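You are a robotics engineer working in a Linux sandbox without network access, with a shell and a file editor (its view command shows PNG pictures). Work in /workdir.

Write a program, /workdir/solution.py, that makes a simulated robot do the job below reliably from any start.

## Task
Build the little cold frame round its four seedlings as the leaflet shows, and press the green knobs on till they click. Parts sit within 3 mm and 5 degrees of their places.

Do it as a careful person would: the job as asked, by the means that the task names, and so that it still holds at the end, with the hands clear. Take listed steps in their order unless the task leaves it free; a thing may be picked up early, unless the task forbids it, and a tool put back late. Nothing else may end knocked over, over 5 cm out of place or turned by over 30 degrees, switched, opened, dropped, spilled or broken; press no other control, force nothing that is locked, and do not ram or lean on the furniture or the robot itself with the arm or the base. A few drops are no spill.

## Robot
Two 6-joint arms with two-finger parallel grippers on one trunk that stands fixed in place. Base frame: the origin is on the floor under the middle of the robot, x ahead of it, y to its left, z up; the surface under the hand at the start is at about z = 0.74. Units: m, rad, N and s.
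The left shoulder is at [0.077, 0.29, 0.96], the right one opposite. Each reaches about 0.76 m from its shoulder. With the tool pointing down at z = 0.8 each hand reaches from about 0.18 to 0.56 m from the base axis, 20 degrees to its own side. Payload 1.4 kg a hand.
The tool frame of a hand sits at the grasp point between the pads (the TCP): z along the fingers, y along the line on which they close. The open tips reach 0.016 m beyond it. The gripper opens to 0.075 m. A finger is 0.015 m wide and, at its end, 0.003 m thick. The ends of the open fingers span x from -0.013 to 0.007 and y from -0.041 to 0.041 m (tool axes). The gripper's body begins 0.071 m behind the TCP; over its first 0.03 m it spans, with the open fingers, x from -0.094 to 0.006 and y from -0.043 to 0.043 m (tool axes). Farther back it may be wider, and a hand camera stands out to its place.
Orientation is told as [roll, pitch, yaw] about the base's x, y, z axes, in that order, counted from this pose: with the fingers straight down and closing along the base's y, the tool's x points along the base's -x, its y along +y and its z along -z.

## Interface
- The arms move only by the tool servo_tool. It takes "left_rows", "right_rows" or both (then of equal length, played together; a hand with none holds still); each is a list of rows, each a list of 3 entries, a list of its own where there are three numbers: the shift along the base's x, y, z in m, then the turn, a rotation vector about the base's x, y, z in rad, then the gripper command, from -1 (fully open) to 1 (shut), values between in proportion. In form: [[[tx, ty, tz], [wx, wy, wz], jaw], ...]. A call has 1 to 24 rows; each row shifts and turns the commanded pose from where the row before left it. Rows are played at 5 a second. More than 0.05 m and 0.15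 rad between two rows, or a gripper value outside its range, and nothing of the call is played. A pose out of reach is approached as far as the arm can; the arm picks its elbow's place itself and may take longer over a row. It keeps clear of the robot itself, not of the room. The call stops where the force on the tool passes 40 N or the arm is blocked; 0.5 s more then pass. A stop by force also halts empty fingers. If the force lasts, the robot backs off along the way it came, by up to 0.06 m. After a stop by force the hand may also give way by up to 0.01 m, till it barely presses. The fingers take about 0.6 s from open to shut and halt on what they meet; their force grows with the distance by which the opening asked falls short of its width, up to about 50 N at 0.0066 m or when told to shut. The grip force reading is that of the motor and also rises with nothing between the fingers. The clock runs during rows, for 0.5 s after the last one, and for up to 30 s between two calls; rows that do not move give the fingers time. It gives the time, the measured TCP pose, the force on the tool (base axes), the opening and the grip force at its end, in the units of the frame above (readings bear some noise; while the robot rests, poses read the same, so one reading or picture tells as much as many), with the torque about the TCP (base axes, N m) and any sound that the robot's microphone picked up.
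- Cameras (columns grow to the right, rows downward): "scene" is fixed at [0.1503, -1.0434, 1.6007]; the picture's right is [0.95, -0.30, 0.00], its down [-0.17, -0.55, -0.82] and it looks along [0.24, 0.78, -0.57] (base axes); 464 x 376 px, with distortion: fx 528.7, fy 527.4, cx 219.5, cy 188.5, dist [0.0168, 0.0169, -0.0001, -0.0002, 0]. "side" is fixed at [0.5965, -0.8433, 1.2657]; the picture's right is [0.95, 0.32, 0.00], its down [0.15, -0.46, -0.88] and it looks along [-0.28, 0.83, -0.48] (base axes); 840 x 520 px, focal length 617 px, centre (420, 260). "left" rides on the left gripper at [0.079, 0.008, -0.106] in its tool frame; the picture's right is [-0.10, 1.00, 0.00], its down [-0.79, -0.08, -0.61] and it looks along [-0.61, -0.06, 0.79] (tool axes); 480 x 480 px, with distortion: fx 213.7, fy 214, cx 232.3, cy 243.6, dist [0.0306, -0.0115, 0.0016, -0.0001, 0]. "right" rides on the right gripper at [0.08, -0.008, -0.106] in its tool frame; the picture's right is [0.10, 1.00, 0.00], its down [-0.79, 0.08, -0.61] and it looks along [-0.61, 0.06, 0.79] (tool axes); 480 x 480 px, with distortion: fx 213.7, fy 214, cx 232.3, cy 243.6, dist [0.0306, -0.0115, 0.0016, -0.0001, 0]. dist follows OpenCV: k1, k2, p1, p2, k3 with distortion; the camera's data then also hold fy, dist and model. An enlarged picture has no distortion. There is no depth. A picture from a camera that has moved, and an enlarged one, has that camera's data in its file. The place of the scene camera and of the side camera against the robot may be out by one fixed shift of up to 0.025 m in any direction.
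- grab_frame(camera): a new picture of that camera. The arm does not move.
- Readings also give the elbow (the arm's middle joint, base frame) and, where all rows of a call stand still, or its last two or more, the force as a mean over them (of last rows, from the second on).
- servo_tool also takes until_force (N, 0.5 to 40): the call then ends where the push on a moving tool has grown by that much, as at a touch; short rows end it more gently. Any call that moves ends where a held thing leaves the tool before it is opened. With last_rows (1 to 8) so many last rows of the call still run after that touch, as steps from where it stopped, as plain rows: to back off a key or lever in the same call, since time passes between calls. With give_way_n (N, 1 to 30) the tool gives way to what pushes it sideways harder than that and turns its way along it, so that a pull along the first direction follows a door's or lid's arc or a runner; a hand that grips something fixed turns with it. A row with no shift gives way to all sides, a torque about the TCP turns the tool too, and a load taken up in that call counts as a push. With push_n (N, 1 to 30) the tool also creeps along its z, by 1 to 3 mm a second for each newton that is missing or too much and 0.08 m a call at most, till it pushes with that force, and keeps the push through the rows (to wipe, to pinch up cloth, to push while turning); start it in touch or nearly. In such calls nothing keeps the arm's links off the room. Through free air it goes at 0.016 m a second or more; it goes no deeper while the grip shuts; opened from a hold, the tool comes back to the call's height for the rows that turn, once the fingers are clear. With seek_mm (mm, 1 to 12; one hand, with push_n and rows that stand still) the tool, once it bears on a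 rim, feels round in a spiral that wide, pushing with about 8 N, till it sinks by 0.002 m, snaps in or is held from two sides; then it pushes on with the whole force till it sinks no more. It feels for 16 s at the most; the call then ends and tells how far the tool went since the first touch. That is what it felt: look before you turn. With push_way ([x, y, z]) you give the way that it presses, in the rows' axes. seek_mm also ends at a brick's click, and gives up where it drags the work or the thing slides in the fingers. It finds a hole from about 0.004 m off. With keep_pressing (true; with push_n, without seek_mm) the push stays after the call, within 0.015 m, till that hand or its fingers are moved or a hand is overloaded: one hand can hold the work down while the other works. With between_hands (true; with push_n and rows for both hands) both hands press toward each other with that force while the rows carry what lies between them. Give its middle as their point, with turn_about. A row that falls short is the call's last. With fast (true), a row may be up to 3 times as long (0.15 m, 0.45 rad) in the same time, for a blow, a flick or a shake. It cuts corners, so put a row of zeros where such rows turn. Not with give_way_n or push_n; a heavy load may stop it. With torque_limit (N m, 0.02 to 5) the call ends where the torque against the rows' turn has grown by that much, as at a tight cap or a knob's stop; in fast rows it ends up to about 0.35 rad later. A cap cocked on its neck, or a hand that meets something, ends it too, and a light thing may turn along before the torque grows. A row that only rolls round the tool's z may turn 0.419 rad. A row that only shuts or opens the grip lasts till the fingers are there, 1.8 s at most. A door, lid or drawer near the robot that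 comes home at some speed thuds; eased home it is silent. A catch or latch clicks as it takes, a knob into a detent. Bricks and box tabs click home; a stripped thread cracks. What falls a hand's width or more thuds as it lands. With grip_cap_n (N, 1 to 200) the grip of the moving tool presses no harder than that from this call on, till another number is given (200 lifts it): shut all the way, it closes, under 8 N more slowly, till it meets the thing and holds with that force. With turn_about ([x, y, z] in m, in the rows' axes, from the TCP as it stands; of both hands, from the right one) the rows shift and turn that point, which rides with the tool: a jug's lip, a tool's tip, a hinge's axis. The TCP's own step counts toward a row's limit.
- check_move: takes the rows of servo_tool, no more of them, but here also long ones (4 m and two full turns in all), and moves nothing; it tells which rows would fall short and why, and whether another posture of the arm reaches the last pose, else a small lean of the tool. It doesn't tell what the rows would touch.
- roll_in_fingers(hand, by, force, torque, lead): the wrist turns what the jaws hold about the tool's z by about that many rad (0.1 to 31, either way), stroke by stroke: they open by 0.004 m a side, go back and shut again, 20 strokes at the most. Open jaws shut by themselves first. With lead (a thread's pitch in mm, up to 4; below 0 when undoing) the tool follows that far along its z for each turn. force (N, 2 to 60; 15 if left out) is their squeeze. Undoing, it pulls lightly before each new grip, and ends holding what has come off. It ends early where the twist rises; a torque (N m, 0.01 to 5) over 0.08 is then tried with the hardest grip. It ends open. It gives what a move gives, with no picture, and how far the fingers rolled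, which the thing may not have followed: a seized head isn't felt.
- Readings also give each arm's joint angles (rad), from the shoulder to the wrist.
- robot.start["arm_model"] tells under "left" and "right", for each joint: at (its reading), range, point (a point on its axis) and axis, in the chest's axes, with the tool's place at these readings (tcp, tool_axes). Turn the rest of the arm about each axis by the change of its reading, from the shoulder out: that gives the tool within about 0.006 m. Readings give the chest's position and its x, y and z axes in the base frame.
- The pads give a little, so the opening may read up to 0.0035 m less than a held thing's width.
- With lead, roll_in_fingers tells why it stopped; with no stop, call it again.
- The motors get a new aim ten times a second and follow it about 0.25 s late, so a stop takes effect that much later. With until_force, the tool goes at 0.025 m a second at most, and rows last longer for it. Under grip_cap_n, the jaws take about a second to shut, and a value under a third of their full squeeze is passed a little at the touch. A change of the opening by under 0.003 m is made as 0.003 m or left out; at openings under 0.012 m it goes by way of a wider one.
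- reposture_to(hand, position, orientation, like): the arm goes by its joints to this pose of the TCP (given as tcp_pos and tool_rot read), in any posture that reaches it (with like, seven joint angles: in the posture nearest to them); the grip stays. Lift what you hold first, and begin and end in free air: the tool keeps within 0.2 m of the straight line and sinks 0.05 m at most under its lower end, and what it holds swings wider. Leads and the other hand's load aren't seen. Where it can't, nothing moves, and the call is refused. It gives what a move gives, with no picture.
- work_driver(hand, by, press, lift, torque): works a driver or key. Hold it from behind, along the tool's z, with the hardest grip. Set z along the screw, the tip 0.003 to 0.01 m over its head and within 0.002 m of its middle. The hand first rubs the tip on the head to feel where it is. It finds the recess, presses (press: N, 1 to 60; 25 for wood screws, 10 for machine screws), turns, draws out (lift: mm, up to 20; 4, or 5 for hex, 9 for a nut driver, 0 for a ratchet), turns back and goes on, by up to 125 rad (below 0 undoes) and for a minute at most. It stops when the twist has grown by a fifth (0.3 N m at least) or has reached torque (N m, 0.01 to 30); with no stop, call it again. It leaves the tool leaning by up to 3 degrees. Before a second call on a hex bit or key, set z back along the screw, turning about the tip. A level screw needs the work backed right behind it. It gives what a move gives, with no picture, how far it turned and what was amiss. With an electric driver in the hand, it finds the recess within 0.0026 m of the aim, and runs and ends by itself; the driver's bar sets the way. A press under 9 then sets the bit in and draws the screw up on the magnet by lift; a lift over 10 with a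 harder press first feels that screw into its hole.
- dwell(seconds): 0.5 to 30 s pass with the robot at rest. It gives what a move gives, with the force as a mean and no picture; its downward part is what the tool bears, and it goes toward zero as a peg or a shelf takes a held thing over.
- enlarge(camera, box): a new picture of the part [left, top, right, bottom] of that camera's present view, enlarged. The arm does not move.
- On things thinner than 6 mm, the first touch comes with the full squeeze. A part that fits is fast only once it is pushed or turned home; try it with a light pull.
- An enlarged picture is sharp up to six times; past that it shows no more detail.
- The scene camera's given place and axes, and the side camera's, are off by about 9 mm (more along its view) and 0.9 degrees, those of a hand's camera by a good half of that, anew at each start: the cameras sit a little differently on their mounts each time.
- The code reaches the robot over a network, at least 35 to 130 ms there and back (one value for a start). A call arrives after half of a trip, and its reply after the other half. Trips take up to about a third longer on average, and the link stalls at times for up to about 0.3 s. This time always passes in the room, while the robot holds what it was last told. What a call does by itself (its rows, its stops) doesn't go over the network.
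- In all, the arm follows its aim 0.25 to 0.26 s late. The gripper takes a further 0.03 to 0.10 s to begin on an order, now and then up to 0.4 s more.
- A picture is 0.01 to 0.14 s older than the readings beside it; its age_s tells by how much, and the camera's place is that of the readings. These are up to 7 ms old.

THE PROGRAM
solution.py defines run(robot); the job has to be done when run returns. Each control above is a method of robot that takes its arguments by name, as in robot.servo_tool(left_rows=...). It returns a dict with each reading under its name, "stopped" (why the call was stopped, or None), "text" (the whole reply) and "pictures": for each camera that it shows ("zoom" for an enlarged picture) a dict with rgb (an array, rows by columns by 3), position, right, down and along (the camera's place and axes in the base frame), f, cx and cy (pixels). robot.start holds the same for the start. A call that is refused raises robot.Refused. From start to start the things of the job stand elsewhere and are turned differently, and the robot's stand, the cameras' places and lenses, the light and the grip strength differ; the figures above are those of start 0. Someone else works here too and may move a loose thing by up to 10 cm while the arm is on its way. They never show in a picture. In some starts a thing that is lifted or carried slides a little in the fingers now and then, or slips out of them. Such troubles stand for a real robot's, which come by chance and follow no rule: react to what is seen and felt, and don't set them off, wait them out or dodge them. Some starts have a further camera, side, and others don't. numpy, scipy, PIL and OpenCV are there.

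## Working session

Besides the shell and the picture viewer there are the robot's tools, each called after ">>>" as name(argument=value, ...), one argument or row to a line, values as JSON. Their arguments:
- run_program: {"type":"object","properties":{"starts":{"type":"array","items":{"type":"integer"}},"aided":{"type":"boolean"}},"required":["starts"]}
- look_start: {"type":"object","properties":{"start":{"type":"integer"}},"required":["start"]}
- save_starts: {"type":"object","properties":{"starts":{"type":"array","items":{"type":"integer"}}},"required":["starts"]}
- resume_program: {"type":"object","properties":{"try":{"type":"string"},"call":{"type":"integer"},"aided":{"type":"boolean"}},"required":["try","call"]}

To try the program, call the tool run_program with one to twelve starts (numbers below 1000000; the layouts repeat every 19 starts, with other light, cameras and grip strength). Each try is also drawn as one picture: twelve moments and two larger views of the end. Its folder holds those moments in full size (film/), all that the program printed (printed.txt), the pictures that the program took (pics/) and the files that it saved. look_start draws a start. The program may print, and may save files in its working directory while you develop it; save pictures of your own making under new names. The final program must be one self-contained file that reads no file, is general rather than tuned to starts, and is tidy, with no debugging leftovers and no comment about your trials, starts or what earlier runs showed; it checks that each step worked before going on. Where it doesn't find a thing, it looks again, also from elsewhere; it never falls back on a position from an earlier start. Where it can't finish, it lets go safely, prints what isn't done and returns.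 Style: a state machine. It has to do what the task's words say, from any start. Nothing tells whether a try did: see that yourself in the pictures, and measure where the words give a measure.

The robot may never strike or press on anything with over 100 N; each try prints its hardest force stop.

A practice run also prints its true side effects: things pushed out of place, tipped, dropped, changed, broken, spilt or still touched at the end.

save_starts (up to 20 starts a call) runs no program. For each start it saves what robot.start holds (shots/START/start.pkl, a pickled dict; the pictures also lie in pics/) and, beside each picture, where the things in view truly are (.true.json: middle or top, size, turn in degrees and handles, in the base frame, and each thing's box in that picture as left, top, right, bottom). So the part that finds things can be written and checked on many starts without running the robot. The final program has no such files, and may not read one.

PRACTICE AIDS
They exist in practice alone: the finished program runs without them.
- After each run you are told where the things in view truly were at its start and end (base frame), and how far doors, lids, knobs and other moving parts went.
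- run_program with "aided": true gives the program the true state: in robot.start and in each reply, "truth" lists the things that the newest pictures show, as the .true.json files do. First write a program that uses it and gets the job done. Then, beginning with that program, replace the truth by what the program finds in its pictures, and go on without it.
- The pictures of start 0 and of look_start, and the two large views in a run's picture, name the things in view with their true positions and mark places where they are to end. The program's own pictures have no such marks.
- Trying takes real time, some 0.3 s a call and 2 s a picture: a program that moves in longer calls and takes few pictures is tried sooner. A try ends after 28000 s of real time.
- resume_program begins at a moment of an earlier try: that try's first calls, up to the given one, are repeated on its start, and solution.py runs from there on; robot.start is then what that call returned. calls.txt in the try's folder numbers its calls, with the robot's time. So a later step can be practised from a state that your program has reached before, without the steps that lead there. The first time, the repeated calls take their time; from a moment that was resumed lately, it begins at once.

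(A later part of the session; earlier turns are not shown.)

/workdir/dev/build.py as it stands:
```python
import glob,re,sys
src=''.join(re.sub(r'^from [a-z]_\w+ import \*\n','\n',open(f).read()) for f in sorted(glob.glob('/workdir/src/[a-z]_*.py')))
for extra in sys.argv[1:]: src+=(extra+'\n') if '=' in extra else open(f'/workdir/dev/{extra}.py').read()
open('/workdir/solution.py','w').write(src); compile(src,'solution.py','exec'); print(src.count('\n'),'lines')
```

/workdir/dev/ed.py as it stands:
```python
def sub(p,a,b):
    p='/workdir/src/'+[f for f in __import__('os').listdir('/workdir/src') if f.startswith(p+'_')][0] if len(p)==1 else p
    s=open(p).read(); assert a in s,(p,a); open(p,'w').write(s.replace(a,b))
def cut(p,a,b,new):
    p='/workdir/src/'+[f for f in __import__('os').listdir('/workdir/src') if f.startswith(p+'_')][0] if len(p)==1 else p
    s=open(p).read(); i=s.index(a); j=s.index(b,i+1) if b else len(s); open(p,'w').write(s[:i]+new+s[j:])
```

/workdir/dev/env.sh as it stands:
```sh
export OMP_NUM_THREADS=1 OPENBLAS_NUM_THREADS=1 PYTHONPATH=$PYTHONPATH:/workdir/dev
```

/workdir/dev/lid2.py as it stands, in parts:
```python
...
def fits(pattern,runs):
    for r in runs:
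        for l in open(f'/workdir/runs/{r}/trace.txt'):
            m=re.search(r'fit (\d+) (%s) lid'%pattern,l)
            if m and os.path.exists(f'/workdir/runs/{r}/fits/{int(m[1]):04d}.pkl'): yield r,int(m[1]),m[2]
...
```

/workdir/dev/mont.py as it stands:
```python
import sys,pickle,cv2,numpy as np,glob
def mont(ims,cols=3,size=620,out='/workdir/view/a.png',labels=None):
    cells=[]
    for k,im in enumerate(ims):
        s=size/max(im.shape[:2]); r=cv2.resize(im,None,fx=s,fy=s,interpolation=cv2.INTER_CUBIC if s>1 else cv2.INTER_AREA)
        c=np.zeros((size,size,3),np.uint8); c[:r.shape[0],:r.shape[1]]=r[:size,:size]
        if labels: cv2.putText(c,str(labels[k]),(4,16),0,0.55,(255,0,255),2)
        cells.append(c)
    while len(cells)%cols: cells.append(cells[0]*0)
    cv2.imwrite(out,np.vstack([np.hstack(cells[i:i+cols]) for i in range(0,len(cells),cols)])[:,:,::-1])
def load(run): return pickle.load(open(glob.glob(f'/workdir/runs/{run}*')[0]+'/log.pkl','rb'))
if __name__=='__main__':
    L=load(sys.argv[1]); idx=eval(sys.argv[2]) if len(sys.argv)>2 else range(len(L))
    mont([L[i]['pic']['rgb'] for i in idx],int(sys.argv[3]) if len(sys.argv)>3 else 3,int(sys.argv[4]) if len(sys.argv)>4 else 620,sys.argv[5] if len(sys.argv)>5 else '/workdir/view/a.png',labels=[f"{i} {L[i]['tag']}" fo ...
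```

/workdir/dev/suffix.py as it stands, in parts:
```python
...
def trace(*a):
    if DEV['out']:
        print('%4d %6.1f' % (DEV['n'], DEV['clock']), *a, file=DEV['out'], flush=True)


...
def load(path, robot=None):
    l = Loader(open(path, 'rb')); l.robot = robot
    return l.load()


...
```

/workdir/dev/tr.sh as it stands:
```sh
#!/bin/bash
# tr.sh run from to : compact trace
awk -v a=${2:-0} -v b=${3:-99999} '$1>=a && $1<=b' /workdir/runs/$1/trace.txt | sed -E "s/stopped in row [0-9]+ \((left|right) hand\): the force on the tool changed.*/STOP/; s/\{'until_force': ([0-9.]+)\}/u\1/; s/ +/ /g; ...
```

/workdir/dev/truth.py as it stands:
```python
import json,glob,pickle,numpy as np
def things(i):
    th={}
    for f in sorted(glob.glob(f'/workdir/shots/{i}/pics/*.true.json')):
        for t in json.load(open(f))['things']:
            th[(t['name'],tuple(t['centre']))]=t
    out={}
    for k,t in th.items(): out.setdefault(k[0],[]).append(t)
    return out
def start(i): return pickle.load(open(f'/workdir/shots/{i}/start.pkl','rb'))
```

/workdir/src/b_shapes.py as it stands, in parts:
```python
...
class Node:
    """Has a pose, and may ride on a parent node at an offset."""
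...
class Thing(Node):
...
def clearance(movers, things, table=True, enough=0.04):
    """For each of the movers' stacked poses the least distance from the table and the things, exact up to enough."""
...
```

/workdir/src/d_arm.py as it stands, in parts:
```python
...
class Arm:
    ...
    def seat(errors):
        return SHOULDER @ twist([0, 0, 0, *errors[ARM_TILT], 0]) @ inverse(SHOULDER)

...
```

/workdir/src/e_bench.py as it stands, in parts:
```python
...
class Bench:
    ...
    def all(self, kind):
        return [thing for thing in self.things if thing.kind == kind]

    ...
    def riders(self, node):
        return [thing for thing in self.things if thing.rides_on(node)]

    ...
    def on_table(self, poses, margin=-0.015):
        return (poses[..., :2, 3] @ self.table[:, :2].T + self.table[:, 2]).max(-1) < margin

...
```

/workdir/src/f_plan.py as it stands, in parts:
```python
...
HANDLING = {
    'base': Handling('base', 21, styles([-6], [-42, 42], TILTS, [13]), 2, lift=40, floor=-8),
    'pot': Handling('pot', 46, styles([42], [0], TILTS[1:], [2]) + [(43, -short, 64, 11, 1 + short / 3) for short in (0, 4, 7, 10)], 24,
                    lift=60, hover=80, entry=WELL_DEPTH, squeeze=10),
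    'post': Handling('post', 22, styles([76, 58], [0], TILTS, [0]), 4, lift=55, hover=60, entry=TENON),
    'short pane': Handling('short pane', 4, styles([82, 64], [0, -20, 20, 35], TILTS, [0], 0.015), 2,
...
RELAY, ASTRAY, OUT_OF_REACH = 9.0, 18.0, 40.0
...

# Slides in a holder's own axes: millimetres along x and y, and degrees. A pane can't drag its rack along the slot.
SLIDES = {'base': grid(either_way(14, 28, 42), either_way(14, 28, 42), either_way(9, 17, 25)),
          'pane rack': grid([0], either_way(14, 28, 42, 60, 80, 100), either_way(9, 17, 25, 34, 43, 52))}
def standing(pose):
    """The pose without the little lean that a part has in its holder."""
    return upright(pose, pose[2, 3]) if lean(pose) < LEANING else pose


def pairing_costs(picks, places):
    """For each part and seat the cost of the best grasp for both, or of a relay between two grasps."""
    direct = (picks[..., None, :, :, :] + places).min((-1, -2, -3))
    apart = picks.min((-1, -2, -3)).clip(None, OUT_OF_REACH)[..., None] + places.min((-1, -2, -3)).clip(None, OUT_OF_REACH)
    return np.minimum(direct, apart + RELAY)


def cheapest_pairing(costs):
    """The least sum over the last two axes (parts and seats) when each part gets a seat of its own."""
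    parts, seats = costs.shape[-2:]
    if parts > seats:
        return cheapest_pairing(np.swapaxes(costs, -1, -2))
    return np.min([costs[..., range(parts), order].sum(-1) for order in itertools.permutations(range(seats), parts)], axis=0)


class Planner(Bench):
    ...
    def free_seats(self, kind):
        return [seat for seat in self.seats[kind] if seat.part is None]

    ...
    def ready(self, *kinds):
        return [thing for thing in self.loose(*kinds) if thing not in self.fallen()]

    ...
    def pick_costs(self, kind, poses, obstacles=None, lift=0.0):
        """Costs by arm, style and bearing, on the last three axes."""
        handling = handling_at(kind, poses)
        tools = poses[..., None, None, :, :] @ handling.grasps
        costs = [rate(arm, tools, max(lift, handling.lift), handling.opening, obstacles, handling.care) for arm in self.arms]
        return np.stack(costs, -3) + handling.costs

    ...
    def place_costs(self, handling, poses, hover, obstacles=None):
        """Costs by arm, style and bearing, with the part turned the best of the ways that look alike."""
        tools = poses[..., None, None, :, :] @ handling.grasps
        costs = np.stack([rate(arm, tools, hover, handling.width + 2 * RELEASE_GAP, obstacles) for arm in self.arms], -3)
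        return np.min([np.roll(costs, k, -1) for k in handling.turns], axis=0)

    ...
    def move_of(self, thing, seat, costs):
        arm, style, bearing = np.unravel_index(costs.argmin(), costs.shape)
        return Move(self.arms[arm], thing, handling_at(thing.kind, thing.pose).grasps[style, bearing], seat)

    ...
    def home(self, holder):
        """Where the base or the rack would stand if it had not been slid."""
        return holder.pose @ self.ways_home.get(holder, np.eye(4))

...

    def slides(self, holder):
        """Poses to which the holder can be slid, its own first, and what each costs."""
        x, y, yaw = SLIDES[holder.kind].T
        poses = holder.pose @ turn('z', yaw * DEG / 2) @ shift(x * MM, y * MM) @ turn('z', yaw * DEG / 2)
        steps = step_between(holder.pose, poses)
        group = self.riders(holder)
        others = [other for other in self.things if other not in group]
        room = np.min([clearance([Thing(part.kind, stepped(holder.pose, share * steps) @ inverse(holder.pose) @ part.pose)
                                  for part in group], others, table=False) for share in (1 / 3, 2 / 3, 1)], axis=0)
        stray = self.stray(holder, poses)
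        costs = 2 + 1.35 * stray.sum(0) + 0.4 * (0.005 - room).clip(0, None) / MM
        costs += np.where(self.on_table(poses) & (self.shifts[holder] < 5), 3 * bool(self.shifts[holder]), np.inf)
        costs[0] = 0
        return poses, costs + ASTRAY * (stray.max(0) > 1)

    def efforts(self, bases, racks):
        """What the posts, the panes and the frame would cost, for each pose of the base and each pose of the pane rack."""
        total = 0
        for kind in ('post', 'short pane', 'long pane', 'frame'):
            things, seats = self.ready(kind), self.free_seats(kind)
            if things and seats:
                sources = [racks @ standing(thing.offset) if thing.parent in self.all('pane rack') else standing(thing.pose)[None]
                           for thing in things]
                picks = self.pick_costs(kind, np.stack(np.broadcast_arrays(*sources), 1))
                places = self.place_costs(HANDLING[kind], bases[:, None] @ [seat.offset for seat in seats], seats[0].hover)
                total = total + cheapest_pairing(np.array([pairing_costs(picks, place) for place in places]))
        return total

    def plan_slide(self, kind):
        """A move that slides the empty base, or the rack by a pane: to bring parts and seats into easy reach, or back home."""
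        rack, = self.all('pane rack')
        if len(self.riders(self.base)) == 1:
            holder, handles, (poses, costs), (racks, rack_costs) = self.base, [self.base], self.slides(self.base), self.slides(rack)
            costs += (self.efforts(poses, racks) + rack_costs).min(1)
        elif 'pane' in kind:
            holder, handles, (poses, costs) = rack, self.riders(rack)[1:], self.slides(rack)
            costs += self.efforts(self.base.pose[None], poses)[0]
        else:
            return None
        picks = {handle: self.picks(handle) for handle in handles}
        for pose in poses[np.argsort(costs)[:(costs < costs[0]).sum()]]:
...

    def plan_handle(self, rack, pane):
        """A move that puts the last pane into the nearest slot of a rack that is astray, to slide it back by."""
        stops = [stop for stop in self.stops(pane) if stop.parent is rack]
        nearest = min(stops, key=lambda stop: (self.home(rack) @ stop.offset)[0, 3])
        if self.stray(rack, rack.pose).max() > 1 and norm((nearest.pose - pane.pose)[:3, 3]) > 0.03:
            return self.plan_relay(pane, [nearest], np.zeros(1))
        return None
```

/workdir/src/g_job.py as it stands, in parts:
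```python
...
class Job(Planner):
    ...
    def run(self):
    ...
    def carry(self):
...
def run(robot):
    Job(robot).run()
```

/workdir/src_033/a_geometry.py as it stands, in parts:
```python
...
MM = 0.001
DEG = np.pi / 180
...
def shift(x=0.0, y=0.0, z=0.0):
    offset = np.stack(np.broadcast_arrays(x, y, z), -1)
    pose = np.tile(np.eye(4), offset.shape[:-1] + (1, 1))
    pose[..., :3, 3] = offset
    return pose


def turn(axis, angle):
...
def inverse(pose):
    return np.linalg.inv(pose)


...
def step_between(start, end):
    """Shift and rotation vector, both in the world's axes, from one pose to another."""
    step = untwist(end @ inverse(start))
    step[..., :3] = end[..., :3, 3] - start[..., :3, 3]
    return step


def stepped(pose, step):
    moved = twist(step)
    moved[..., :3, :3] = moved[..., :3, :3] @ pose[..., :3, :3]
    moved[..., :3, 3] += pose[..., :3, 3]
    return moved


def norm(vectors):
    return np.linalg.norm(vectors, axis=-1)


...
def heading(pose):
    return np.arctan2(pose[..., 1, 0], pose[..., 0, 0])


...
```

```bash
cd /workdir; W=160 bash dev/tr.sh 037_start66 | grep -v "rows u1[02]\|rows {}" | awk 'NR<45 || /JUMP|TROUBLE|lid|STATE press/' | head -120; cd dev; . ./env.sh; python build.py suffix "RESUME='/workdir/runs/036_start70/snaps/479.pkl'" "AT='choose'"
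```

```text
724 STATE carry
725 fit 1 carry frame [0.35] frame 2.0/3.2
727 STATE insert
729 fit 2 measure frame [0.29 0.67 0.39 0.72 0.29 0.57] base 2.5/0.1 hand 1.4/0.4 hand 1.6/0.3 frame 5.3/0.6
729 JUMP 3 measure frame [0.78 0.66 0.39 0.66 0.28 0.6 ] 6.2/5.3 [457.43 139.66 882.67] [ 0.09 -0.03 1. ]
729 off [-0.49 7.4 28.67] [1.88 5.1 0.08] miss 7.7
735 fit 4 measure frame [0.8 0.72 0.34 0.71 0.25 0.54] base 0.7/0.1 hand 1.4/0.3 hand 1.6/0.1 frame 0.5/1.3
735 off [-1.94 1.5 29.34] [0.1 1.26 0.47] miss 3.6
739 fit 5 measure frame [0.79 0.71 0.32 0.7 0.27 0.55] base 1.5/0.2 hand 1.3/0.4 hand 0.6/0.4 frame 0.5/1.0
739 off [-0.75 0.82 29.42] [-0.38 0. -0.14] miss 1.4
745 fit 6 measure frame [0.84 0.74 0.71 0.67 0.64 0.61] base 3.8/0.3 hand 1.5/0.4 hand 1.1/0.7 frame 0.3/1.0
745 off [ 0.38 -5.17 30.81] [ 0.35 0.26 -0.04] miss 5.2
750 fit 7 measure frame [0.82 0.74 0.71 0.7 0.61 0.55] base 0.4/0.0 hand 1.2/0.4 hand 0.6/0.2 frame 0.2/1.0
750 off [-0.36 0.1 29.74] [ 0.2 0.09 -0.22] miss 0.9
751 l 1 rows u8 at [451.8, 134.4, 908.3] F [0.6, 0.5, -1.5] w 15.0 g 49.7 
752 l 1 rows u8 at [451.9, 133.6, 886.8] F [-2.5, 1.8, -0.6] w 15.0 g 49.8 STOP
754 fit 8 measure frame [0.82 0.76 0.76 0.63 0.62 0.73] base 0.9/0.1 hand 0.5/0.1 hand 0.7/0.3 frame 0.2/1.1
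754 off [0.11 0.16 0.97] [ 0.11 -0.14 -0.08] miss 0.4
754 STATE release
756 STATE verify
758 fit 9 measure frame [0.83 0.67 0.86 0.77 0.64 0.64] base 0.7/0.1 hand 0.9/0.3 hand 0.5/0.1 frame 1.0/0.2
758 off [-0.34 0.2 0.91] [ 0.21 -0.07 -0.07] miss 0.6
758 STATE choose
758 STATE grasp left knob [257.04 107.56 740. ] to [525. 42. 871.] tilt 30
760 fit 10 sight knob [0.7] hand 1.4/0.4 knob 2.8/0.2
763 fit 11 sight knob [0.64] hand 1.8/0.2 knob 0.9/0.0
764 l 1 rows {'grip_cap_n': 200} at [258.0, 103.2, 764.8] F [-0.1, 0.0, 1.1] w 20.1 g 49.9 
765 STATE carry
766 fit 12 carry knob [0.71] knob 0.4/1.1
768 STATE insert
770 fit 13 measure knob [0.63 0.75 0.41 0. 0.67 0.35] frame 0.4/0.2 hand 1.1/0.6 hand 0.8/0.4 knob 0.5/0.6
770 off [-2.49 -1.8 33.79] [ 0.74 0.32 -1.47] miss 3.1
776 fit 14 measure knob [0.61 0.73 0.45 0. 0.66 0.37] frame 0.3/0.0 hand 1.1/0.5 hand 0.2/0.0 knob 0.3/0.4
776 off [ 0.65 0.97 14.36] [0.11 0.2 0.48] miss 1.2
781 fit 15 measure knob [0.61 0.73 0.42 0. 0.64 0.37] frame 0.3/0.1 hand 1.4/0.5 hand 0.3/0.1 knob 0.2/0.1
781 off [ 0.61 0.8 15.58] [-0.15 -0.13 0.11] miss 1.0
782 l 1 rows u8 at [524.8, 41.7, 904.7] F [0.7, -0.8, 0.6] w 20.1 g 49.5 
783 l 1 rows u8 at [527.1, 39.8, 898.4] F [-1.3, 0.3, 3.9] w 20.4 g 49.0 
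785 fit 16 measure knob [0.6 0.7 0.3 0. 0.64 0.24] frame 1.9/0.3 hand 0.7/0.5 hand 1.5/0.5 knob 1.3/2.0
785 off [ 1.82 -0.76 1.74] [-1.97 -3.06 0.12] miss 2.0
785 STATE press
789 STATE release
791 STATE verify
793 fit 17 measure knob [0.69 0.8 0.37 0. 0.63 0.4 ] frame 1.9/0.2 hand 1.5/0.4 hand 1.2/0.3 knob 0.5/0.4
827 STATE press
865 STATE press
895 STATE press
905 STATE grasp left lid [ 322.9 -184.18 740. ] to [460. 91. 865.] tilt 30
908 fit 44 sight lid [0.79] hand 0.9/0.2 lid 2.6/0.1
910 fit 45 sight lid [0.66] hand 1.4/0.2 lid 0.4/0.0
913 fit 46 carry lid [0.69] lid 2.3/0.2
917 fit 47 measure lid [0.62 0.81 0. 0. 0.63 0. 0.51 0.49 0.09 0.04] frame 0.4/0.1 hand 1.3/0.2 hand 1.1/0.3 lid 1.3/0.4
922 fit 48 measure lid [0.62 0.77 0. 0. 0.58 0. 0.53 0.59 0.23 0. ] frame 0.3/0.1 hand 0.7/0.5 hand 0.3/0.0 lid 0.2/0.3
927 fit 49 measure lid [0.64 0.8 0. 0. 0.54 0. 0.55 0.59 0.22 0. ] frame 0.1/0.0 hand 0.6/0.4 hand 0.1/0.0 lid 0.0/0.2
931 fit 50 measure lid [0.7 0.76 0. 0. 0.51 0. 0.54 0.58 0.24 0. ] frame 0.6/0.0 hand 0.7/0.2 hand 0.4/0.1 lid 0.3/0.9
935 fit 51 measure lid [0.69 0.78 0. 0. 0.59 0.09 0.57 0.61 0.22 0. ] frame 0.5/0.0 hand 0.6/0.4 hand 0.2/0.1 lid 1.8/0.5
935 STATE grasp left lid [344.65 -70.81 740. ] to [458. 180. 865.] tilt 20
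938 fit 52 sight lid [0.84] hand 0.9/0.4 lid 1.0/0.5
941 fit 53 sight lid [0.78] hand 0.3/0.2 lid 0.2/0.0
944 fit 54 carry lid [0.77] lid 0.1/0.1
948 fit 55 measure lid [0.69 0.75 0.4 0. 0. 0.29 0.56 0. 0.62 0.62] frame 0.7/0.2 hand 1.4/0.7 hand 0.8/0.4 lid 1.5/0.7
954 fit 56 measure lid [0.66 0.71 0.38 0. 0. 0. 0.47 0. 0.6 0.51] frame 0.4/0.0 hand 0.5/0.6 hand 0.6/0.3 lid 0.2/0.2
960 fit 57 measure lid [0.69 0.72 0.34 0. 0. 0. 0.49 0. 0.59 0.49] frame 0.3/0.0 hand 0.8/0.5 hand 0.2/0.0 lid 0.1/0.1
964 fit 58 measure lid [0.71 0.72 0.39 0. 0. 0. 0.53 0. 0.58 0.53] frame 0.2/0.0 hand 0.5/0.5 hand 0.1/0.0 lid 0.3/1.0
968 fit 59 measure lid [0.67 0.76 0.39 0. 0. 0. 0.57 0. 0.56 0.55] frame 0.7/0.1 hand 1.3/0.6 hand 0.5/0.1 lid 1.4/0.3
972 fit 60 inspect lid [0.78 0.78 0.7 0. 0.51 0. 0.57 0.6 0.67 0.57] frame 1.0/0.0 hand 0.9/0.4 hand 0.3/0.5 lid 0.6/0.8
972 fit 61 inspect lid [0.74 0.78 0.7 0. 0.51 0. 0.55 0.61 0.68 0.59] frame 0.0/0.0 hand 0.1/0.0 hand 0.1/0.0 lid 0.1/0.5
2433 lines
```

>>> resume_program(
  try="036_start70",
  call=479,
)

```text
start 70: the program ran to its end; ended at 1237 s after 478 calls; force stops 0; side effects: none; picture: runs/038_start70/film.png
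truly, at the start (base frame, m): frame base middle [0.49, 0.07, 0.751], turned -90.0 degrees; potted seedling middle [0.643, 0.119, 0.776], turned -116.0 degrees; potted seedling middle [0.513, -0.332, 0.776], turned 133.0 degrees; potted seedling middle [0.5, -0.095, 0.776], turned 61.0 degrees; potted seedling middle [0.412, -0.395, 0.776], turned 104.0 degrees; corner post middle [0.599, -0.12, 0.814], turned -175.0 degrees; corner post middle [0.604, -0.176, 0.814], turned 95.0 degrees; corner post middle [0.609, -0.232, 0.814], turned -175.0 degrees; corner post middle [0.614, -0.288, 0.814], turned 95.0 degrees; short pane middle [0.544, 0.353, 0.791], turned -82.0 degrees; short pane middle [0.584, 0.359, 0.791], turned -82.0 degrees; long pane middle [0.623, 0.364, 0.791], turned -82.0 degrees; long pane middle [0.663, 0.37, 0.791], turned -82.0 degrees; top frame middle [0.409, 0.366, 0.748], turned -91.0 degrees; frame lid middle [0.359, -0.125, 0.755], turned -82.0 degrees; frame lid middle [0.383, -0.25, 0.755], turned -142.0 degrees
truly, at the end (base frame, m): frame base middle [0.451, 0.063, 0.751], turned -66.0 degrees; potted seedling middle [0.463, 0.115, 0.788], turned 149.0 degrees; potted seedling middle [0.442, 0.012, 0.788], turned 157.0 degrees; potted seedling middle [0.408, 0.09, 0.788], turned 100.0 degrees; potted seedling middle [0.497, 0.037, 0.788], turned 114.0 degrees; corner post middle [0.472, 0.176, 0.814], turned -156.0 degrees; corner post middle [0.431, -0.05, 0.814], turned 24.0 degrees; corner post middle [0.354, 0.123, 0.814], turned -67.0 degrees; corner post middle [0.55, 0.003, 0.814], turned 114.0 degrees; short pane middle [0.491, -0.024, 0.807], turned 24.0 degrees; short pane middle [0.414, 0.149, 0.807], turned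 24.0 degrees; long pane middle [0.511, 0.089, 0.807], turned -66.0 degrees; long pane middle [0.625, 0.385, 0.791], turned -59.0 degrees; top frame middle [0.399, 0.365, 0.748], turned -92.0 degrees; frame lid middle [0.359, -0.125, 0.755], turned -82.0 degrees; frame lid middle [0.383, -0.25, 0.755], turned -142.0 degrees
648 choose trouble: no grasp gets a long pane to its place
672 choose trouble: no grasp gets a long pane to its place
700 choose trouble: no grasp gets a long pane to its place
732 choose trouble: no grasp gets a long pane to its place
764 choose trouble: no grasp gets a long pane to its place
796 choose trouble: no grasp gets a long pane to its place
828 choose trouble: no grasp gets a long pane to its place
860 choose trouble: no grasp gets a long pane to its place
892 choose trouble: no grasp gets a long pane to its place
924 choose trouble: no grasp gets a long pane to its place
956 choose trouble: no grasp gets a long pane to its place
Stopped, since no grasp gets a long pane to its place. Not done: 1 x long pane, 1 x frame, 4 x knob, 2 x lid.
done {'pot': 4, 'post': 4, 'short pane': 2, 'long pane': 1, 'frame': 0, 'knob': 0, 'lid': 0} real 743 cpu 127
```

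```bash
cd /workdir; W=170 bash dev/tr.sh 038_start70 0 650 | grep "STATE grasp\|STATE slide\|check_rack pane rack"; W=170 bash dev/tr.sh 036_start70 0 480 | grep "STATE grasp\|STATE slide"; cat dev/a3.py
```

```text
479 STATE grasp left short pane [540.01 355.52 745.1 ] to [560. 349. 739.] tilt 20
487 STATE slide
492 fit 3 check_rack pane rack [0.71] pane 7.8/0.9
492 fit 4 check_rack pane rack [0.72] pane 0.0/0.0
492 STATE grasp left short pane [519.69 323.23 745.25] to [557. 349. 739.] tilt 20
497 STATE slide
502 fit 11 check_rack pane rack [0.62] pane 13.0/0.0
502 fit 12 check_rack pane rack [0.63] pane 0.1/0.0
502 STATE grasp left short pane [521.01 322.91 746.63] to [558. 348. 741.] tilt 20
508 STATE slide
513 fit 19 check_rack pane rack [0.67] pane 11.4/0.1
513 fit 20 check_rack pane rack [0.67] pane 0.1/0.0
513 STATE grasp left short pane [518.07 323.38 744.6 ] to [556. 349. 739.] tilt 20
518 STATE slide
523 fit 27 check_rack pane rack [0.62] pane 14.1/0.2
523 fit 28 check_rack pane rack [0.63] pane 0.1/0.0
523 STATE grasp left short pane [519.88 323.28 746.27] to [558. 348. 741.] tilt 20
529 STATE slide
534 fit 35 check_rack pane rack [0.68] pane 12.4/0.3
534 fit 36 check_rack pane rack [0.68] pane 0.0/0.0
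534 STATE grasp left short pane [519.74 323.55 745.94] to [489. -23. 762.] tilt 50
578 STATE grasp left short pane [551.48 345.5 745.47] to [411. 149. 762.] tilt 20
606 STATE grasp left long pane [586.26 365.21 745.81] to [510. 89. 762.] tilt 30
62 STATE grasp left base [488.33 69.19 762. ] to [447. 60. 762.] tilt 20
70 STATE slide
74 STATE grasp left knob [334.83 80.12 740. ] to [330. -30. 740.] tilt 0
96 STATE grasp right pot [ 411.63 -395.8 740. ] to [494. 37. 752.] tilt 30
124 STATE grasp right pot [500.03 -95.45 740. ] to [406. 89. 752.] tilt 30
152 STATE grasp right pot [ 513.64 -332.58 740. ] to [439. 13. 752.] tilt 20
192 STATE grasp left pot [642.02 118.36 740. ] to [460. 114. 752.] tilt 40
230 STATE grasp right post [ 605.69 -177.65 761.6 ] to [430. -49. 762.] tilt 40
256 STATE grasp right post [430.95 -50.27 762.4 ] to [430. -50. 762.] tilt 20
288 STATE grasp right post [ 614.48 -288.81 761.51] to [351. 124. 762.] tilt 40
326 STATE grasp left post [351.89 123.3 762.37] to [548. 3. 762.] tilt 40
370 STATE grasp right post [ 598.89 -120.4 761.32] to [471. 177. 762.] tilt 50
436 STATE grasp right post [ 607.98 -232.42 761.53] to [351. 124. 762.] tilt 30
479 STATE grasp left short pane [540.01 355.52 745.1 ] to [600. 364. 739.] tilt 20
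from util import *
import sys
# offline plan of the whole job from the survey of a real run
for run in sys.argv[1:]:
    fs=sorted(glob.glob(f'/workdir/runs/{run}/snaps/*.pkl'),key=lambda p:int(os.path.basename(p)[:-4]))
    name,n,b=next(x for x in map(load,fs) if x[0]=='grasp'); fresh=Job(type('R',(),dict(start=truth.start(0))))
    for k,v in vars(fresh).items(): b.__dict__.setdefault(k,v)
    b.lay_out_seats(); b.shifts.clear(); out=[]; t0=time.time(); last=None
    for _ in range(40):
        kind=next((k for k in b.seats if b.free_seats(k)),None)
        if not kind: break
        if kind!=last: out.append('|'+kind[:4]); last=kind
        try:
            m=b.plan_slide(kind)
            if m:
                t=m.thing.parent or m.thing; st=step_between(t.pose,m.seat.pose); b.shifts[t]+=1; home=b.home(t)
                out.append('[%s %.0f %.0f %.0f]'%(t.kind[:4],st[0]*1e3,st[1]*1e3,st[5]/DEG)); t.offset=stepped(t.pose,st*.9); b.ways_home[t]=inverse(t.pose)@home; continue
            m=b.plan_clearing() or b.plan_move(kind)
        except Trouble as e: out.append('FAIL '+str(e)); Saver(open('/tmp/fail.pkl','wb')).dump(b); break
        H=HANDLING[m.thing.kind]; tool=standing(m.thing.pose)@m.grasp
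        c=rate(m.arm,tool[None],H.lift,H.width+.016,b.fixtures(m.thing))[0]
        angles=np.array(H.turns)*2*np.pi/H.grasps.shape[1]; cs=rate(m.arm,m.seat.pose@turn('z',angles)@m.grasp,m.seat.hover,H.width+.006,b.fixtures(m.thing))
        final=m.seat in b.seats[kind]
        out.append('%s%s%.0f%s'%('' if final else 'RELAY' if m.thing.kind==kind else 'CLEAR',m.arm.name[0],180-lean(tool)/DEG,':%.1f/%.1f'%(c,cs.min()) if max(c,cs.min())>2 else ''))
        m.thing.parent,m.thing.offset=m.seat.parent,m.seat.offset
        if final: m.seat.part=m.thing
    print(run[4:],' '.join(out),'%.0fs'%(time.time()-t0),flush=True)
```

```bash
cd /workdir/dev; . ./env.sh; cat > s3.py <<'EOF'
from util import *
for r in sorted(glob.glob('/workdir/runs/0[23]*')):
    if not os.path.exists(r+'/trace.txt'): continue
    ns=[int(l.split()[0]) for l in open(r+'/trace.txt') if 'STATE slide' in l]
    al=sorted(int(os.path.basename(p)[:-4]) for p in glob.glob(r+'/snaps/*.pkl'))
    for n in ns:
        try:
            _,_,a=load(f'{r}/snaps/{n}.pkl'); _,_,b=load(f'{r}/snaps/{al[al.index(n)+1]}.pkl')
        except Exception as e: continue
        h=a.move.thing.parent or a.move.thing
        if h.kind=='base' and len(sys.argv)<2: continue
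        k=a.things.index(h); p=a.move.thing
        def loc(P):
            d=inverse(h.pose)@P; hp=(inverse(h.pose)@a.move.arm.hand.pose)[:3,3]
            return np.r_[d[:2,3]*1000,heading(d)/DEG,(carry(d,hp[None])[0]-hp)[:2]*1000]
        print(os.path.basename(r),n,p.kind,(inverse(h.pose)@a.move.arm.hand.pose)[:3,3].round(3)*1000,'plan',loc(a.move.seat.pose).round(),'got',loc(b.things[k].pose).round())
EOF
python s3.py
```

```text
021_start18 433 short pane [  2. -61.  88.] plan [-26. -54. -25. -51. -50.] got [  6.  -2. -23. -18.   2.]
021_start20 414 short pane [  3. -60.  87.] plan [-11. -60.  -9. -20. -59.] got [ 1.  0. -8. -7.  0.]
021_start22 370 short pane [  0. -60.  88.] plan [-26. -53. -25. -52. -48.] got [  2.   3. -23. -21.   7.]
021_start23 413 short pane [ -1. -60.  87.] plan [ 23. -53.  25.  49. -48.] got [-7.  3. 23. 17.  7.]
021_start27 388 short pane [  2. -59.  88.] plan [-20. -59. -17. -38. -57.] got [  1.  -2. -15. -14.  -0.]
026_start18 475 short pane [  3. -60.  89.] plan [-26. -54. -25. -52. -50.] got [  5.   0. -23. -20.   4.]
026_start23 452 short pane [ -1. -59.  87.] plan [ 23. -53.  25.  49. -48.] got [-6.  2. 23. 18.  7.]
026_start29 566 short pane [ -2. -60.  88.] plan [-30. -70. -25. -55. -64.] got [  3. -16. -22. -20. -11.]
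026_start30 340 short pane [ -0. -60.  87.] plan [-20. -57. -17. -37. -55.] got [  1.   2. -15. -15.   4.]
026_start31 397 short pane [  1. -61.  87.] plan [-27. -69. -25. -53. -63.] got [  3. -14. -24. -22.  -9.]
026_start32 472 short pane [ -1. -60.  86.] plan [ 42. -93.  25.  67. -88.] got [ 10. -28.  24.  34. -23.]
026_start32 489 short pane [  3. -60.  87.] plan [  9. -72.   2.  11. -71.] got [ 0. -1.  1.  1. -0.]
026_start33 362 short pane [  1. -60.  88.] plan [-17. -56. -17. -35. -54.] got [  3.   4. -16. -13.   6.]
033_start36 636 short pane [ -1. -60.  86.] plan [ 22. -69.  25.  47. -64.] got [ -7. -13.  24.  17.  -8.]
033_start37 454 short pane [  3. -60.  86.] plan [-25. -55. -25. -50. -51.] got [  7.  -1. -23. -17.   3.]
033_start38 425 short pane [  2. -61.  85.] plan [-27. -85. -25. -53. -80.] got [  5. -25. -23. -19. -21.]
033_start39 437 short pane [  1. -60.  87.] plan [-19. -58. -17. -37. -56.] got [  1.  -2. -15. -15.   0.]
033_start41 360 short pane [  0. -60.  89.] plan [-25. -54. -25. -50. -48.] got [  8.  -0. -24. -17.   5.]
033_start42 383 short pane [ -1. -59.  87.] plan [ 23. -53.  25.  48. -48.] got [-3. -1. 23. 20.  4.]
033_start46 547 short pane [  2. -60.  84.] plan [-17. -58. -17. -35. -56.] got [  3.   2. -16. -13.   3.]
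034_start49 418 short pane [  2. -60.  88.] plan [-20. -59. -17. -38. -57.] got [ -2.  -2. -15. -17.  -1.]
034_start51 577 short pane [ -1. -60.  91.] plan [ 24. -68.  25.  49. -63.] got [ -9. -14.  24.  15.  -9.]
034_start53 397 short pane [  1. -59.  90.] plan [-17. -82. -25. -42. -77.] got [ 11. -20. -23. -13. -16.]
035_start51 571 short pane [ -2. -60.  88.] plan [-1.  1. 52. 46. 23.] got [-6. -1. 50. 40. 19.]
035_start51 722 long pane [-2. 20. 87.] plan [ -2. -14. -25.   6. -15.] got [ -0. -10. -23.   8. -11.]
036_start55 605 short pane [ -0. -61.  86.] plan [  3. -13.  25.  28.  -7.] got [ -2. -11.  23.  22.  -7.]
036_start56 566 short pane [  3. -60.  85.] plan [ -2.  -1. -25. -27.   3.] got [  5.  -2. -24. -19.   2.]
036_start58 451 short pane [  1. -60.  87.] plan [ -3.   2.  -9. -12.   3.] got [ -3.   4.  -7. -10.   4.]
036_start61 358 short pane [ -2. -60.  87.] plan [-2.  1. 25. 23.  6.] got [-3.  1. 22. 20.  5.]
036_start65 433 short pane [  1. -60.  88.] plan [ -2.  -0. -17. -19.   2.] got [ -0.   1. -14. -15.   3.]
036_start66 452 short pane [  1. -58.  85.] plan [ -1.   0. -25. -25.   5.] got [  3.  -0. -23. -20.   4.]
036_start67 614 short pane [  2. -59.  91.] plan [ -8. -28. -25. -33. -23.] got [  1. -23. -24. -24. -19.]
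036_start68 363 short pane [  2. -60.  86.] plan [ -0.  -2. -17. -18.   0.] got [  1.  -1. -15. -14.   1.]
036_start69 397 short pane [  2. -61.  90.] plan [ -5. -13. -25. -31.  -9.] got [  1. -15. -23. -23. -11.]
036_start69 410 short pane [ -0. -60.  88.] plan [  1. -14.  -0.   1. -14.] got [-2. -2.  2.  0. -2.]
036_start69 420 short pane [  1. -61.  90.] plan [ -0. -13.  -0.  -0. -13.] got [ 0. -1. -0. -0. -1.]
036_start69 431 short pane [ -6. -59.  86.] plan [  1. -13.  -0.   1. -13.] got [ 1. -0.  0.  1. -0.]
036_start69 444 short pane [ -7. -61.  85.] plan [  1. -14.  -0.   1. -14.] got [ 1. -6.  0.  1. -6.]
036_start70 485 short pane [ -0. -60.  87.] plan [-1. -0. 52. 47. 23.] got [-7. -5. 50. 39. 17.]
036_start70 495 short pane [ -3. -59.  85.] plan [ -3. -15. -25. -28.  -8.] got [  5. -16. -24. -18. -10.]
036_start71 362 short pane [  1. -59.  86.] plan [  0.  -1. -17. -17.   2.] got [  6.  -0. -15.  -9.   2.]
036_start71 384 short pane [ -1. -61.  89.] plan [  1. -15.  -9.  -9. -14.] got [ 5. -6. -8. -4. -5.]
036_start72 472 short pane [  2. -60.  87.] plan [ -8. -28. -25. -33. -23.] got [  0. -25. -23. -23. -21.]
038_start70 487 short pane [ -2. -59.  86.] plan [  9. -41.  25.  34. -37.] got [  3. -31.  23.  27. -27.]
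038_start70 497 short pane [  0. -59.  86.] plan [ -2. -12.   0.  -2. -12.] got [-1.  2. -0. -1.  2.]
038_start70 508 short pane [  1. -59.  84.] plan [ -1. -13.   0.  -1. -13.] got [-2. -1. -0. -3. -1.]
038_start70 518 short pane [  1. -60.  88.] plan [ -2. -14.   0.  -2. -14.] got [-0.  1. -0. -0.  1.]
038_start70 529 short pane [ -0. -59.  85.] plan [ -2. -13.   0.  -2. -13.] got [-3.  0.  0. -2.  0.]
```

```bash
cd /workdir/dev; . ./env.sh; cat > e6.py <<'EOF'
from ed import *
sub('f','''# Slides in a holder's own axes: millimetres along x and y, and degrees. A pane can't drag its rack along the slot.
''','''# Slides in a holder's own axes: millimetres along x and y, and degrees. A pane can't drag its rack along the slot,
# and it has play in it, so the rack may trail the hand.
TRAIL = np.array([0, 14, 2])
''')
cut('f','    def slides(self, holder):','    def plan_handle(','''    def slides(self, holder):
        """For each slide of the holder, none first: the poses that it gets to at the most and at the least, and the cost."""
        slides = SLIDES[holder.kind]
        x, y, yaw = np.stack([slides, slides - slides.clip(-TRAIL, TRAIL)], 1).T
        poses = holder.pose @ turn('z', yaw * DEG / 2) @ shift(x * MM, y * MM) @ turn('z', yaw * DEG / 2)
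        steps = step_between(holder.pose, poses[0])
        group = self.riders(holder)
        others = [other for other in self.things if other not in group]
        room = np.min([clearance([Thing(part.kind, stepped(holder.pose, share * steps) @ inverse(holder.pose) @ part.pose)
                                  for part in group], others, table=False) for share in (1 / 3, 2 / 3, 1)], axis=0)
        stray = self.stray(holder, poses).max(1)
        costs = 2 + 1.35 * stray.sum(0) + 0.4 * (0.005 - room).clip(0, None) / MM
        costs += np.where(self.on_table(poses[0]) & (self.shifts[holder] < 7), 3 * bool(self.shifts[holder]), np.inf)
        costs[0] = 0
        return poses, costs + ASTRAY * (stray.max(0) > 1)

    def efforts(self, bases, racks):
        """What the posts, the panes and the frame would cost, for each pose of the base and each slide of the pane rack."""
        total = 0
        for kind in ('post', 'short pane', 'long pane', 'frame'):
            things, seats = self.ready(kind), self.free_seats(kind)
            if things and seats:
                sources = [racks @ standing(thing.offset) if thing.parent in self.all('pane rack') else standing(thing.pose)[None, None]
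                           for thing in things]
                picks = self.pick_costs(kind, np.stack(np.broadcast_arrays(*sources), 2))
                places = self.place_costs(HANDLING[kind], bases[:, None] @ [seat.offset for seat in seats], seats[0].hover)
                total = total + cheapest_pairing(np.array([pairing_costs(picks, place) for place in places]))
        return total.max(1)

    def plan_slide(self, kind):
        """A move that slides the empty base, or the rack by a pane: to bring parts and seats into easy reach, or back home."""
        rack, = self.all('pane rack')
        if len(self.riders(self.base)) == 1:
            holder, handles, (poses, costs), (racks, rack_costs) = self.base, [self.base], self.slides(self.base), self.slides(rack)
            costs += (self.efforts(poses[0], racks) + rack_costs).min(1)
        elif 'pane' in kind:
            holder, handles, (poses, costs) = rack, self.riders(rack)[1:], self.slides(rack)
            costs += self.efforts(self.base.pose[None], poses)[0]
        else:
            return None
        picks = {handle: self.picks(handle) for handle in handles}
        for pose in poses[0, np.argsort(costs)[:(costs < costs[0]).sum()]]:
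            grips = {handle: cost + self.pick_costs(handle.kind, pose @ inverse(holder.pose) @ standing(handle.pose))
                     for handle, cost in picks.items()}
            for handle in sorted(grips, key=lambda handle: grips[handle].min()):
                if np.isfinite(grips[handle].min()):
                    return self.move_of(handle, Node(pose), grips[handle])
        return self.plan_handle(rack, *handles) if holder is rack and len(handles) == 1 else None

''')
sub('/workdir/dev/a3.py',"t.offset=stepped(t.pose,st*.9);","L=norm(st[:3]); tr=.1*L if t.kind=='base' else min(L,.013 if abs(st[5])<.02 else np.random.uniform(0,.011)); t.offset=stepped(t.pose,np.r_[st[:3]*(1-tr/(L+1e-9)),st[3:5],st[5]-np.clip(st[5],-.03,.03)])@shift(np.random.normal(0,.004)*(t.kind!='base'));")
sub('/workdir/dev/a3.py',"    print(run[4:],","    print(run[4:],b.stray(b.all('pane rack')[0],b.all('pane rack')[0].pose),")
EOF
python e6.py; (python a3.py 036_start70 036_start70 036_start70 034_start51 034_start51 026_start32 036_start69 036_start71 036_start72 036_start67 036_start55 036_start56> /tmp/a.txt &  python a3.py 033_start{35,36,37,38,39,40,41,42,43,44,45,46} 034_start49 036_start66 > /tmp/b.txt; wait); cat /tmp/a.txt /tmp/b.txt
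```

```text
Traceback (most recent call last):
  File "/workdir/dev/a3.py", line 14, in <module>
    m=b.plan_slide(kind)
  File "/workdir/src/f_plan.py", line 376, in plan_slide
    holder, handles, (poses, costs), (racks, rack_costs) = self.base, [self.base], self.slides(self.base), self.slides(rack)
                                                                                   ~~~~~~~~~~~^^^^^^^^^^^
  File "/workdir/src/f_plan.py", line 353, in slides
    stray = self.stray(holder, poses).max(1)
            ~~~~~~~~~~^^^^^^^^^^^^^^^
  File "/workdir/src/f_plan.py", line 340, in stray
    steps = step_between(self.home(holder), poses)
  File "/workdir/src/a_geometry.py", line 58, in step_between
    step = untwist(end @ inverse(start))
  File "/workdir/src/a_geometry.py", line 45, in untwist
    return np.concatenate([pose[..., :3, 3], Rotation.from_matrix(pose[..., :3, :3]).as_rotvec()], -1)
                                             ~~~~~~~~~~~~~~~~~~~~^^^^^^^^^^^^^^^^^^^
  File "scipy/spatial/transform/_rotation.pyx", line 1128, in scipy.spatial.transform._rotation.Rotation.from_matrix
ValueError: Expected `matrix` to have shape (3, 3) or (N, 3, 3), got (2, 343, 3, 3)
Traceback (most recent call last):
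  File "/workdir/dev/a3.py", line 14, in <module>
    m=b.plan_slide(kind)
  File "/workdir/src/f_plan.py", line 376, in plan_slide
    holder, handles, (poses, costs), (racks, rack_costs) = self.base, [self.base], self.slides(self.base), self.slides(rack)
                                                                                   ~~~~~~~~~~~^^^^^^^^^^^
  File "/workdir/src/f_plan.py", line 353, in slides
    stray = self.stray(holder, poses).max(1)
            ~~~~~~~~~~^^^^^^^^^^^^^^^
  File "/workdir/src/f_plan.py", line 340, in stray
    steps = step_between(self.home(holder), poses)
  File "/workdir/src/a_geometry.py", line 58, in step_between
    step = untwist(end @ inverse(start))
  File "/workdir/src/a_geometry.py", line 45, in untwist
    return np.concatenate([pose[..., :3, 3], Rotation.from_matrix(pose[..., :3, :3]).as_rotvec()], -1)
                                             ~~~~~~~~~~~~~~~~~~~~^^^^^^^^^^^^^^^^^^^
  File "scipy/spatial/transform/_rotation.pyx", line 1128, in scipy.spatial.transform._rotation.Rotation.from_matrix
ValueError: Expected `matrix` to have shape (3, 3) or (N, 3, 3), got (2, 343, 3, 3)
```

```bash
cd /workdir/dev; . ./env.sh; cat > e7.py <<'EOF'
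from ed import *
sub('f','''        steps = step_between(self.home(holder), poses)
        return np.stack([norm(steps[..., :3]) / (45 * MM), norm(steps[..., 3:]) / (27 * DEG)])''','''        offsets = inverse(self.home(holder)) @ poses
        return np.stack([norm(offsets[..., :2, 3]) / (45 * MM), abs(heading(offsets)) / (27 * DEG)])''')
EOF
python e7.py; grep -A2 "^def heading" ../src/a_geometry.py; sed -i 's/return np.arctan2(pose\[1, 0\], pose\[0, 0\])/return np.arctan2(pose[..., 1, 0], pose[..., 0, 0])/' ../src/a_geometry.py; (python a3.py 036_start70 036_start70 036_start70 034_start51 034_start51 026_start32 036_start69 036_start71 036_start72 036_start67 036_start55 036_start56> /tmp/a.txt &  python a3.py 033_start{35,36,37,38,39,40,41,42,43,44,45,46} 034_start49 036_start66 > /tmp/b.txt; wait); cat /tmp/a.txt /tmp/b.txt
```

```text
def heading(pose):
    return np.arctan2(pose[..., 1, 0], pose[..., 0, 0])
Still running in the background as job /tmp/bash_jobs.1000/21437f6460ec (pid 8559).
```

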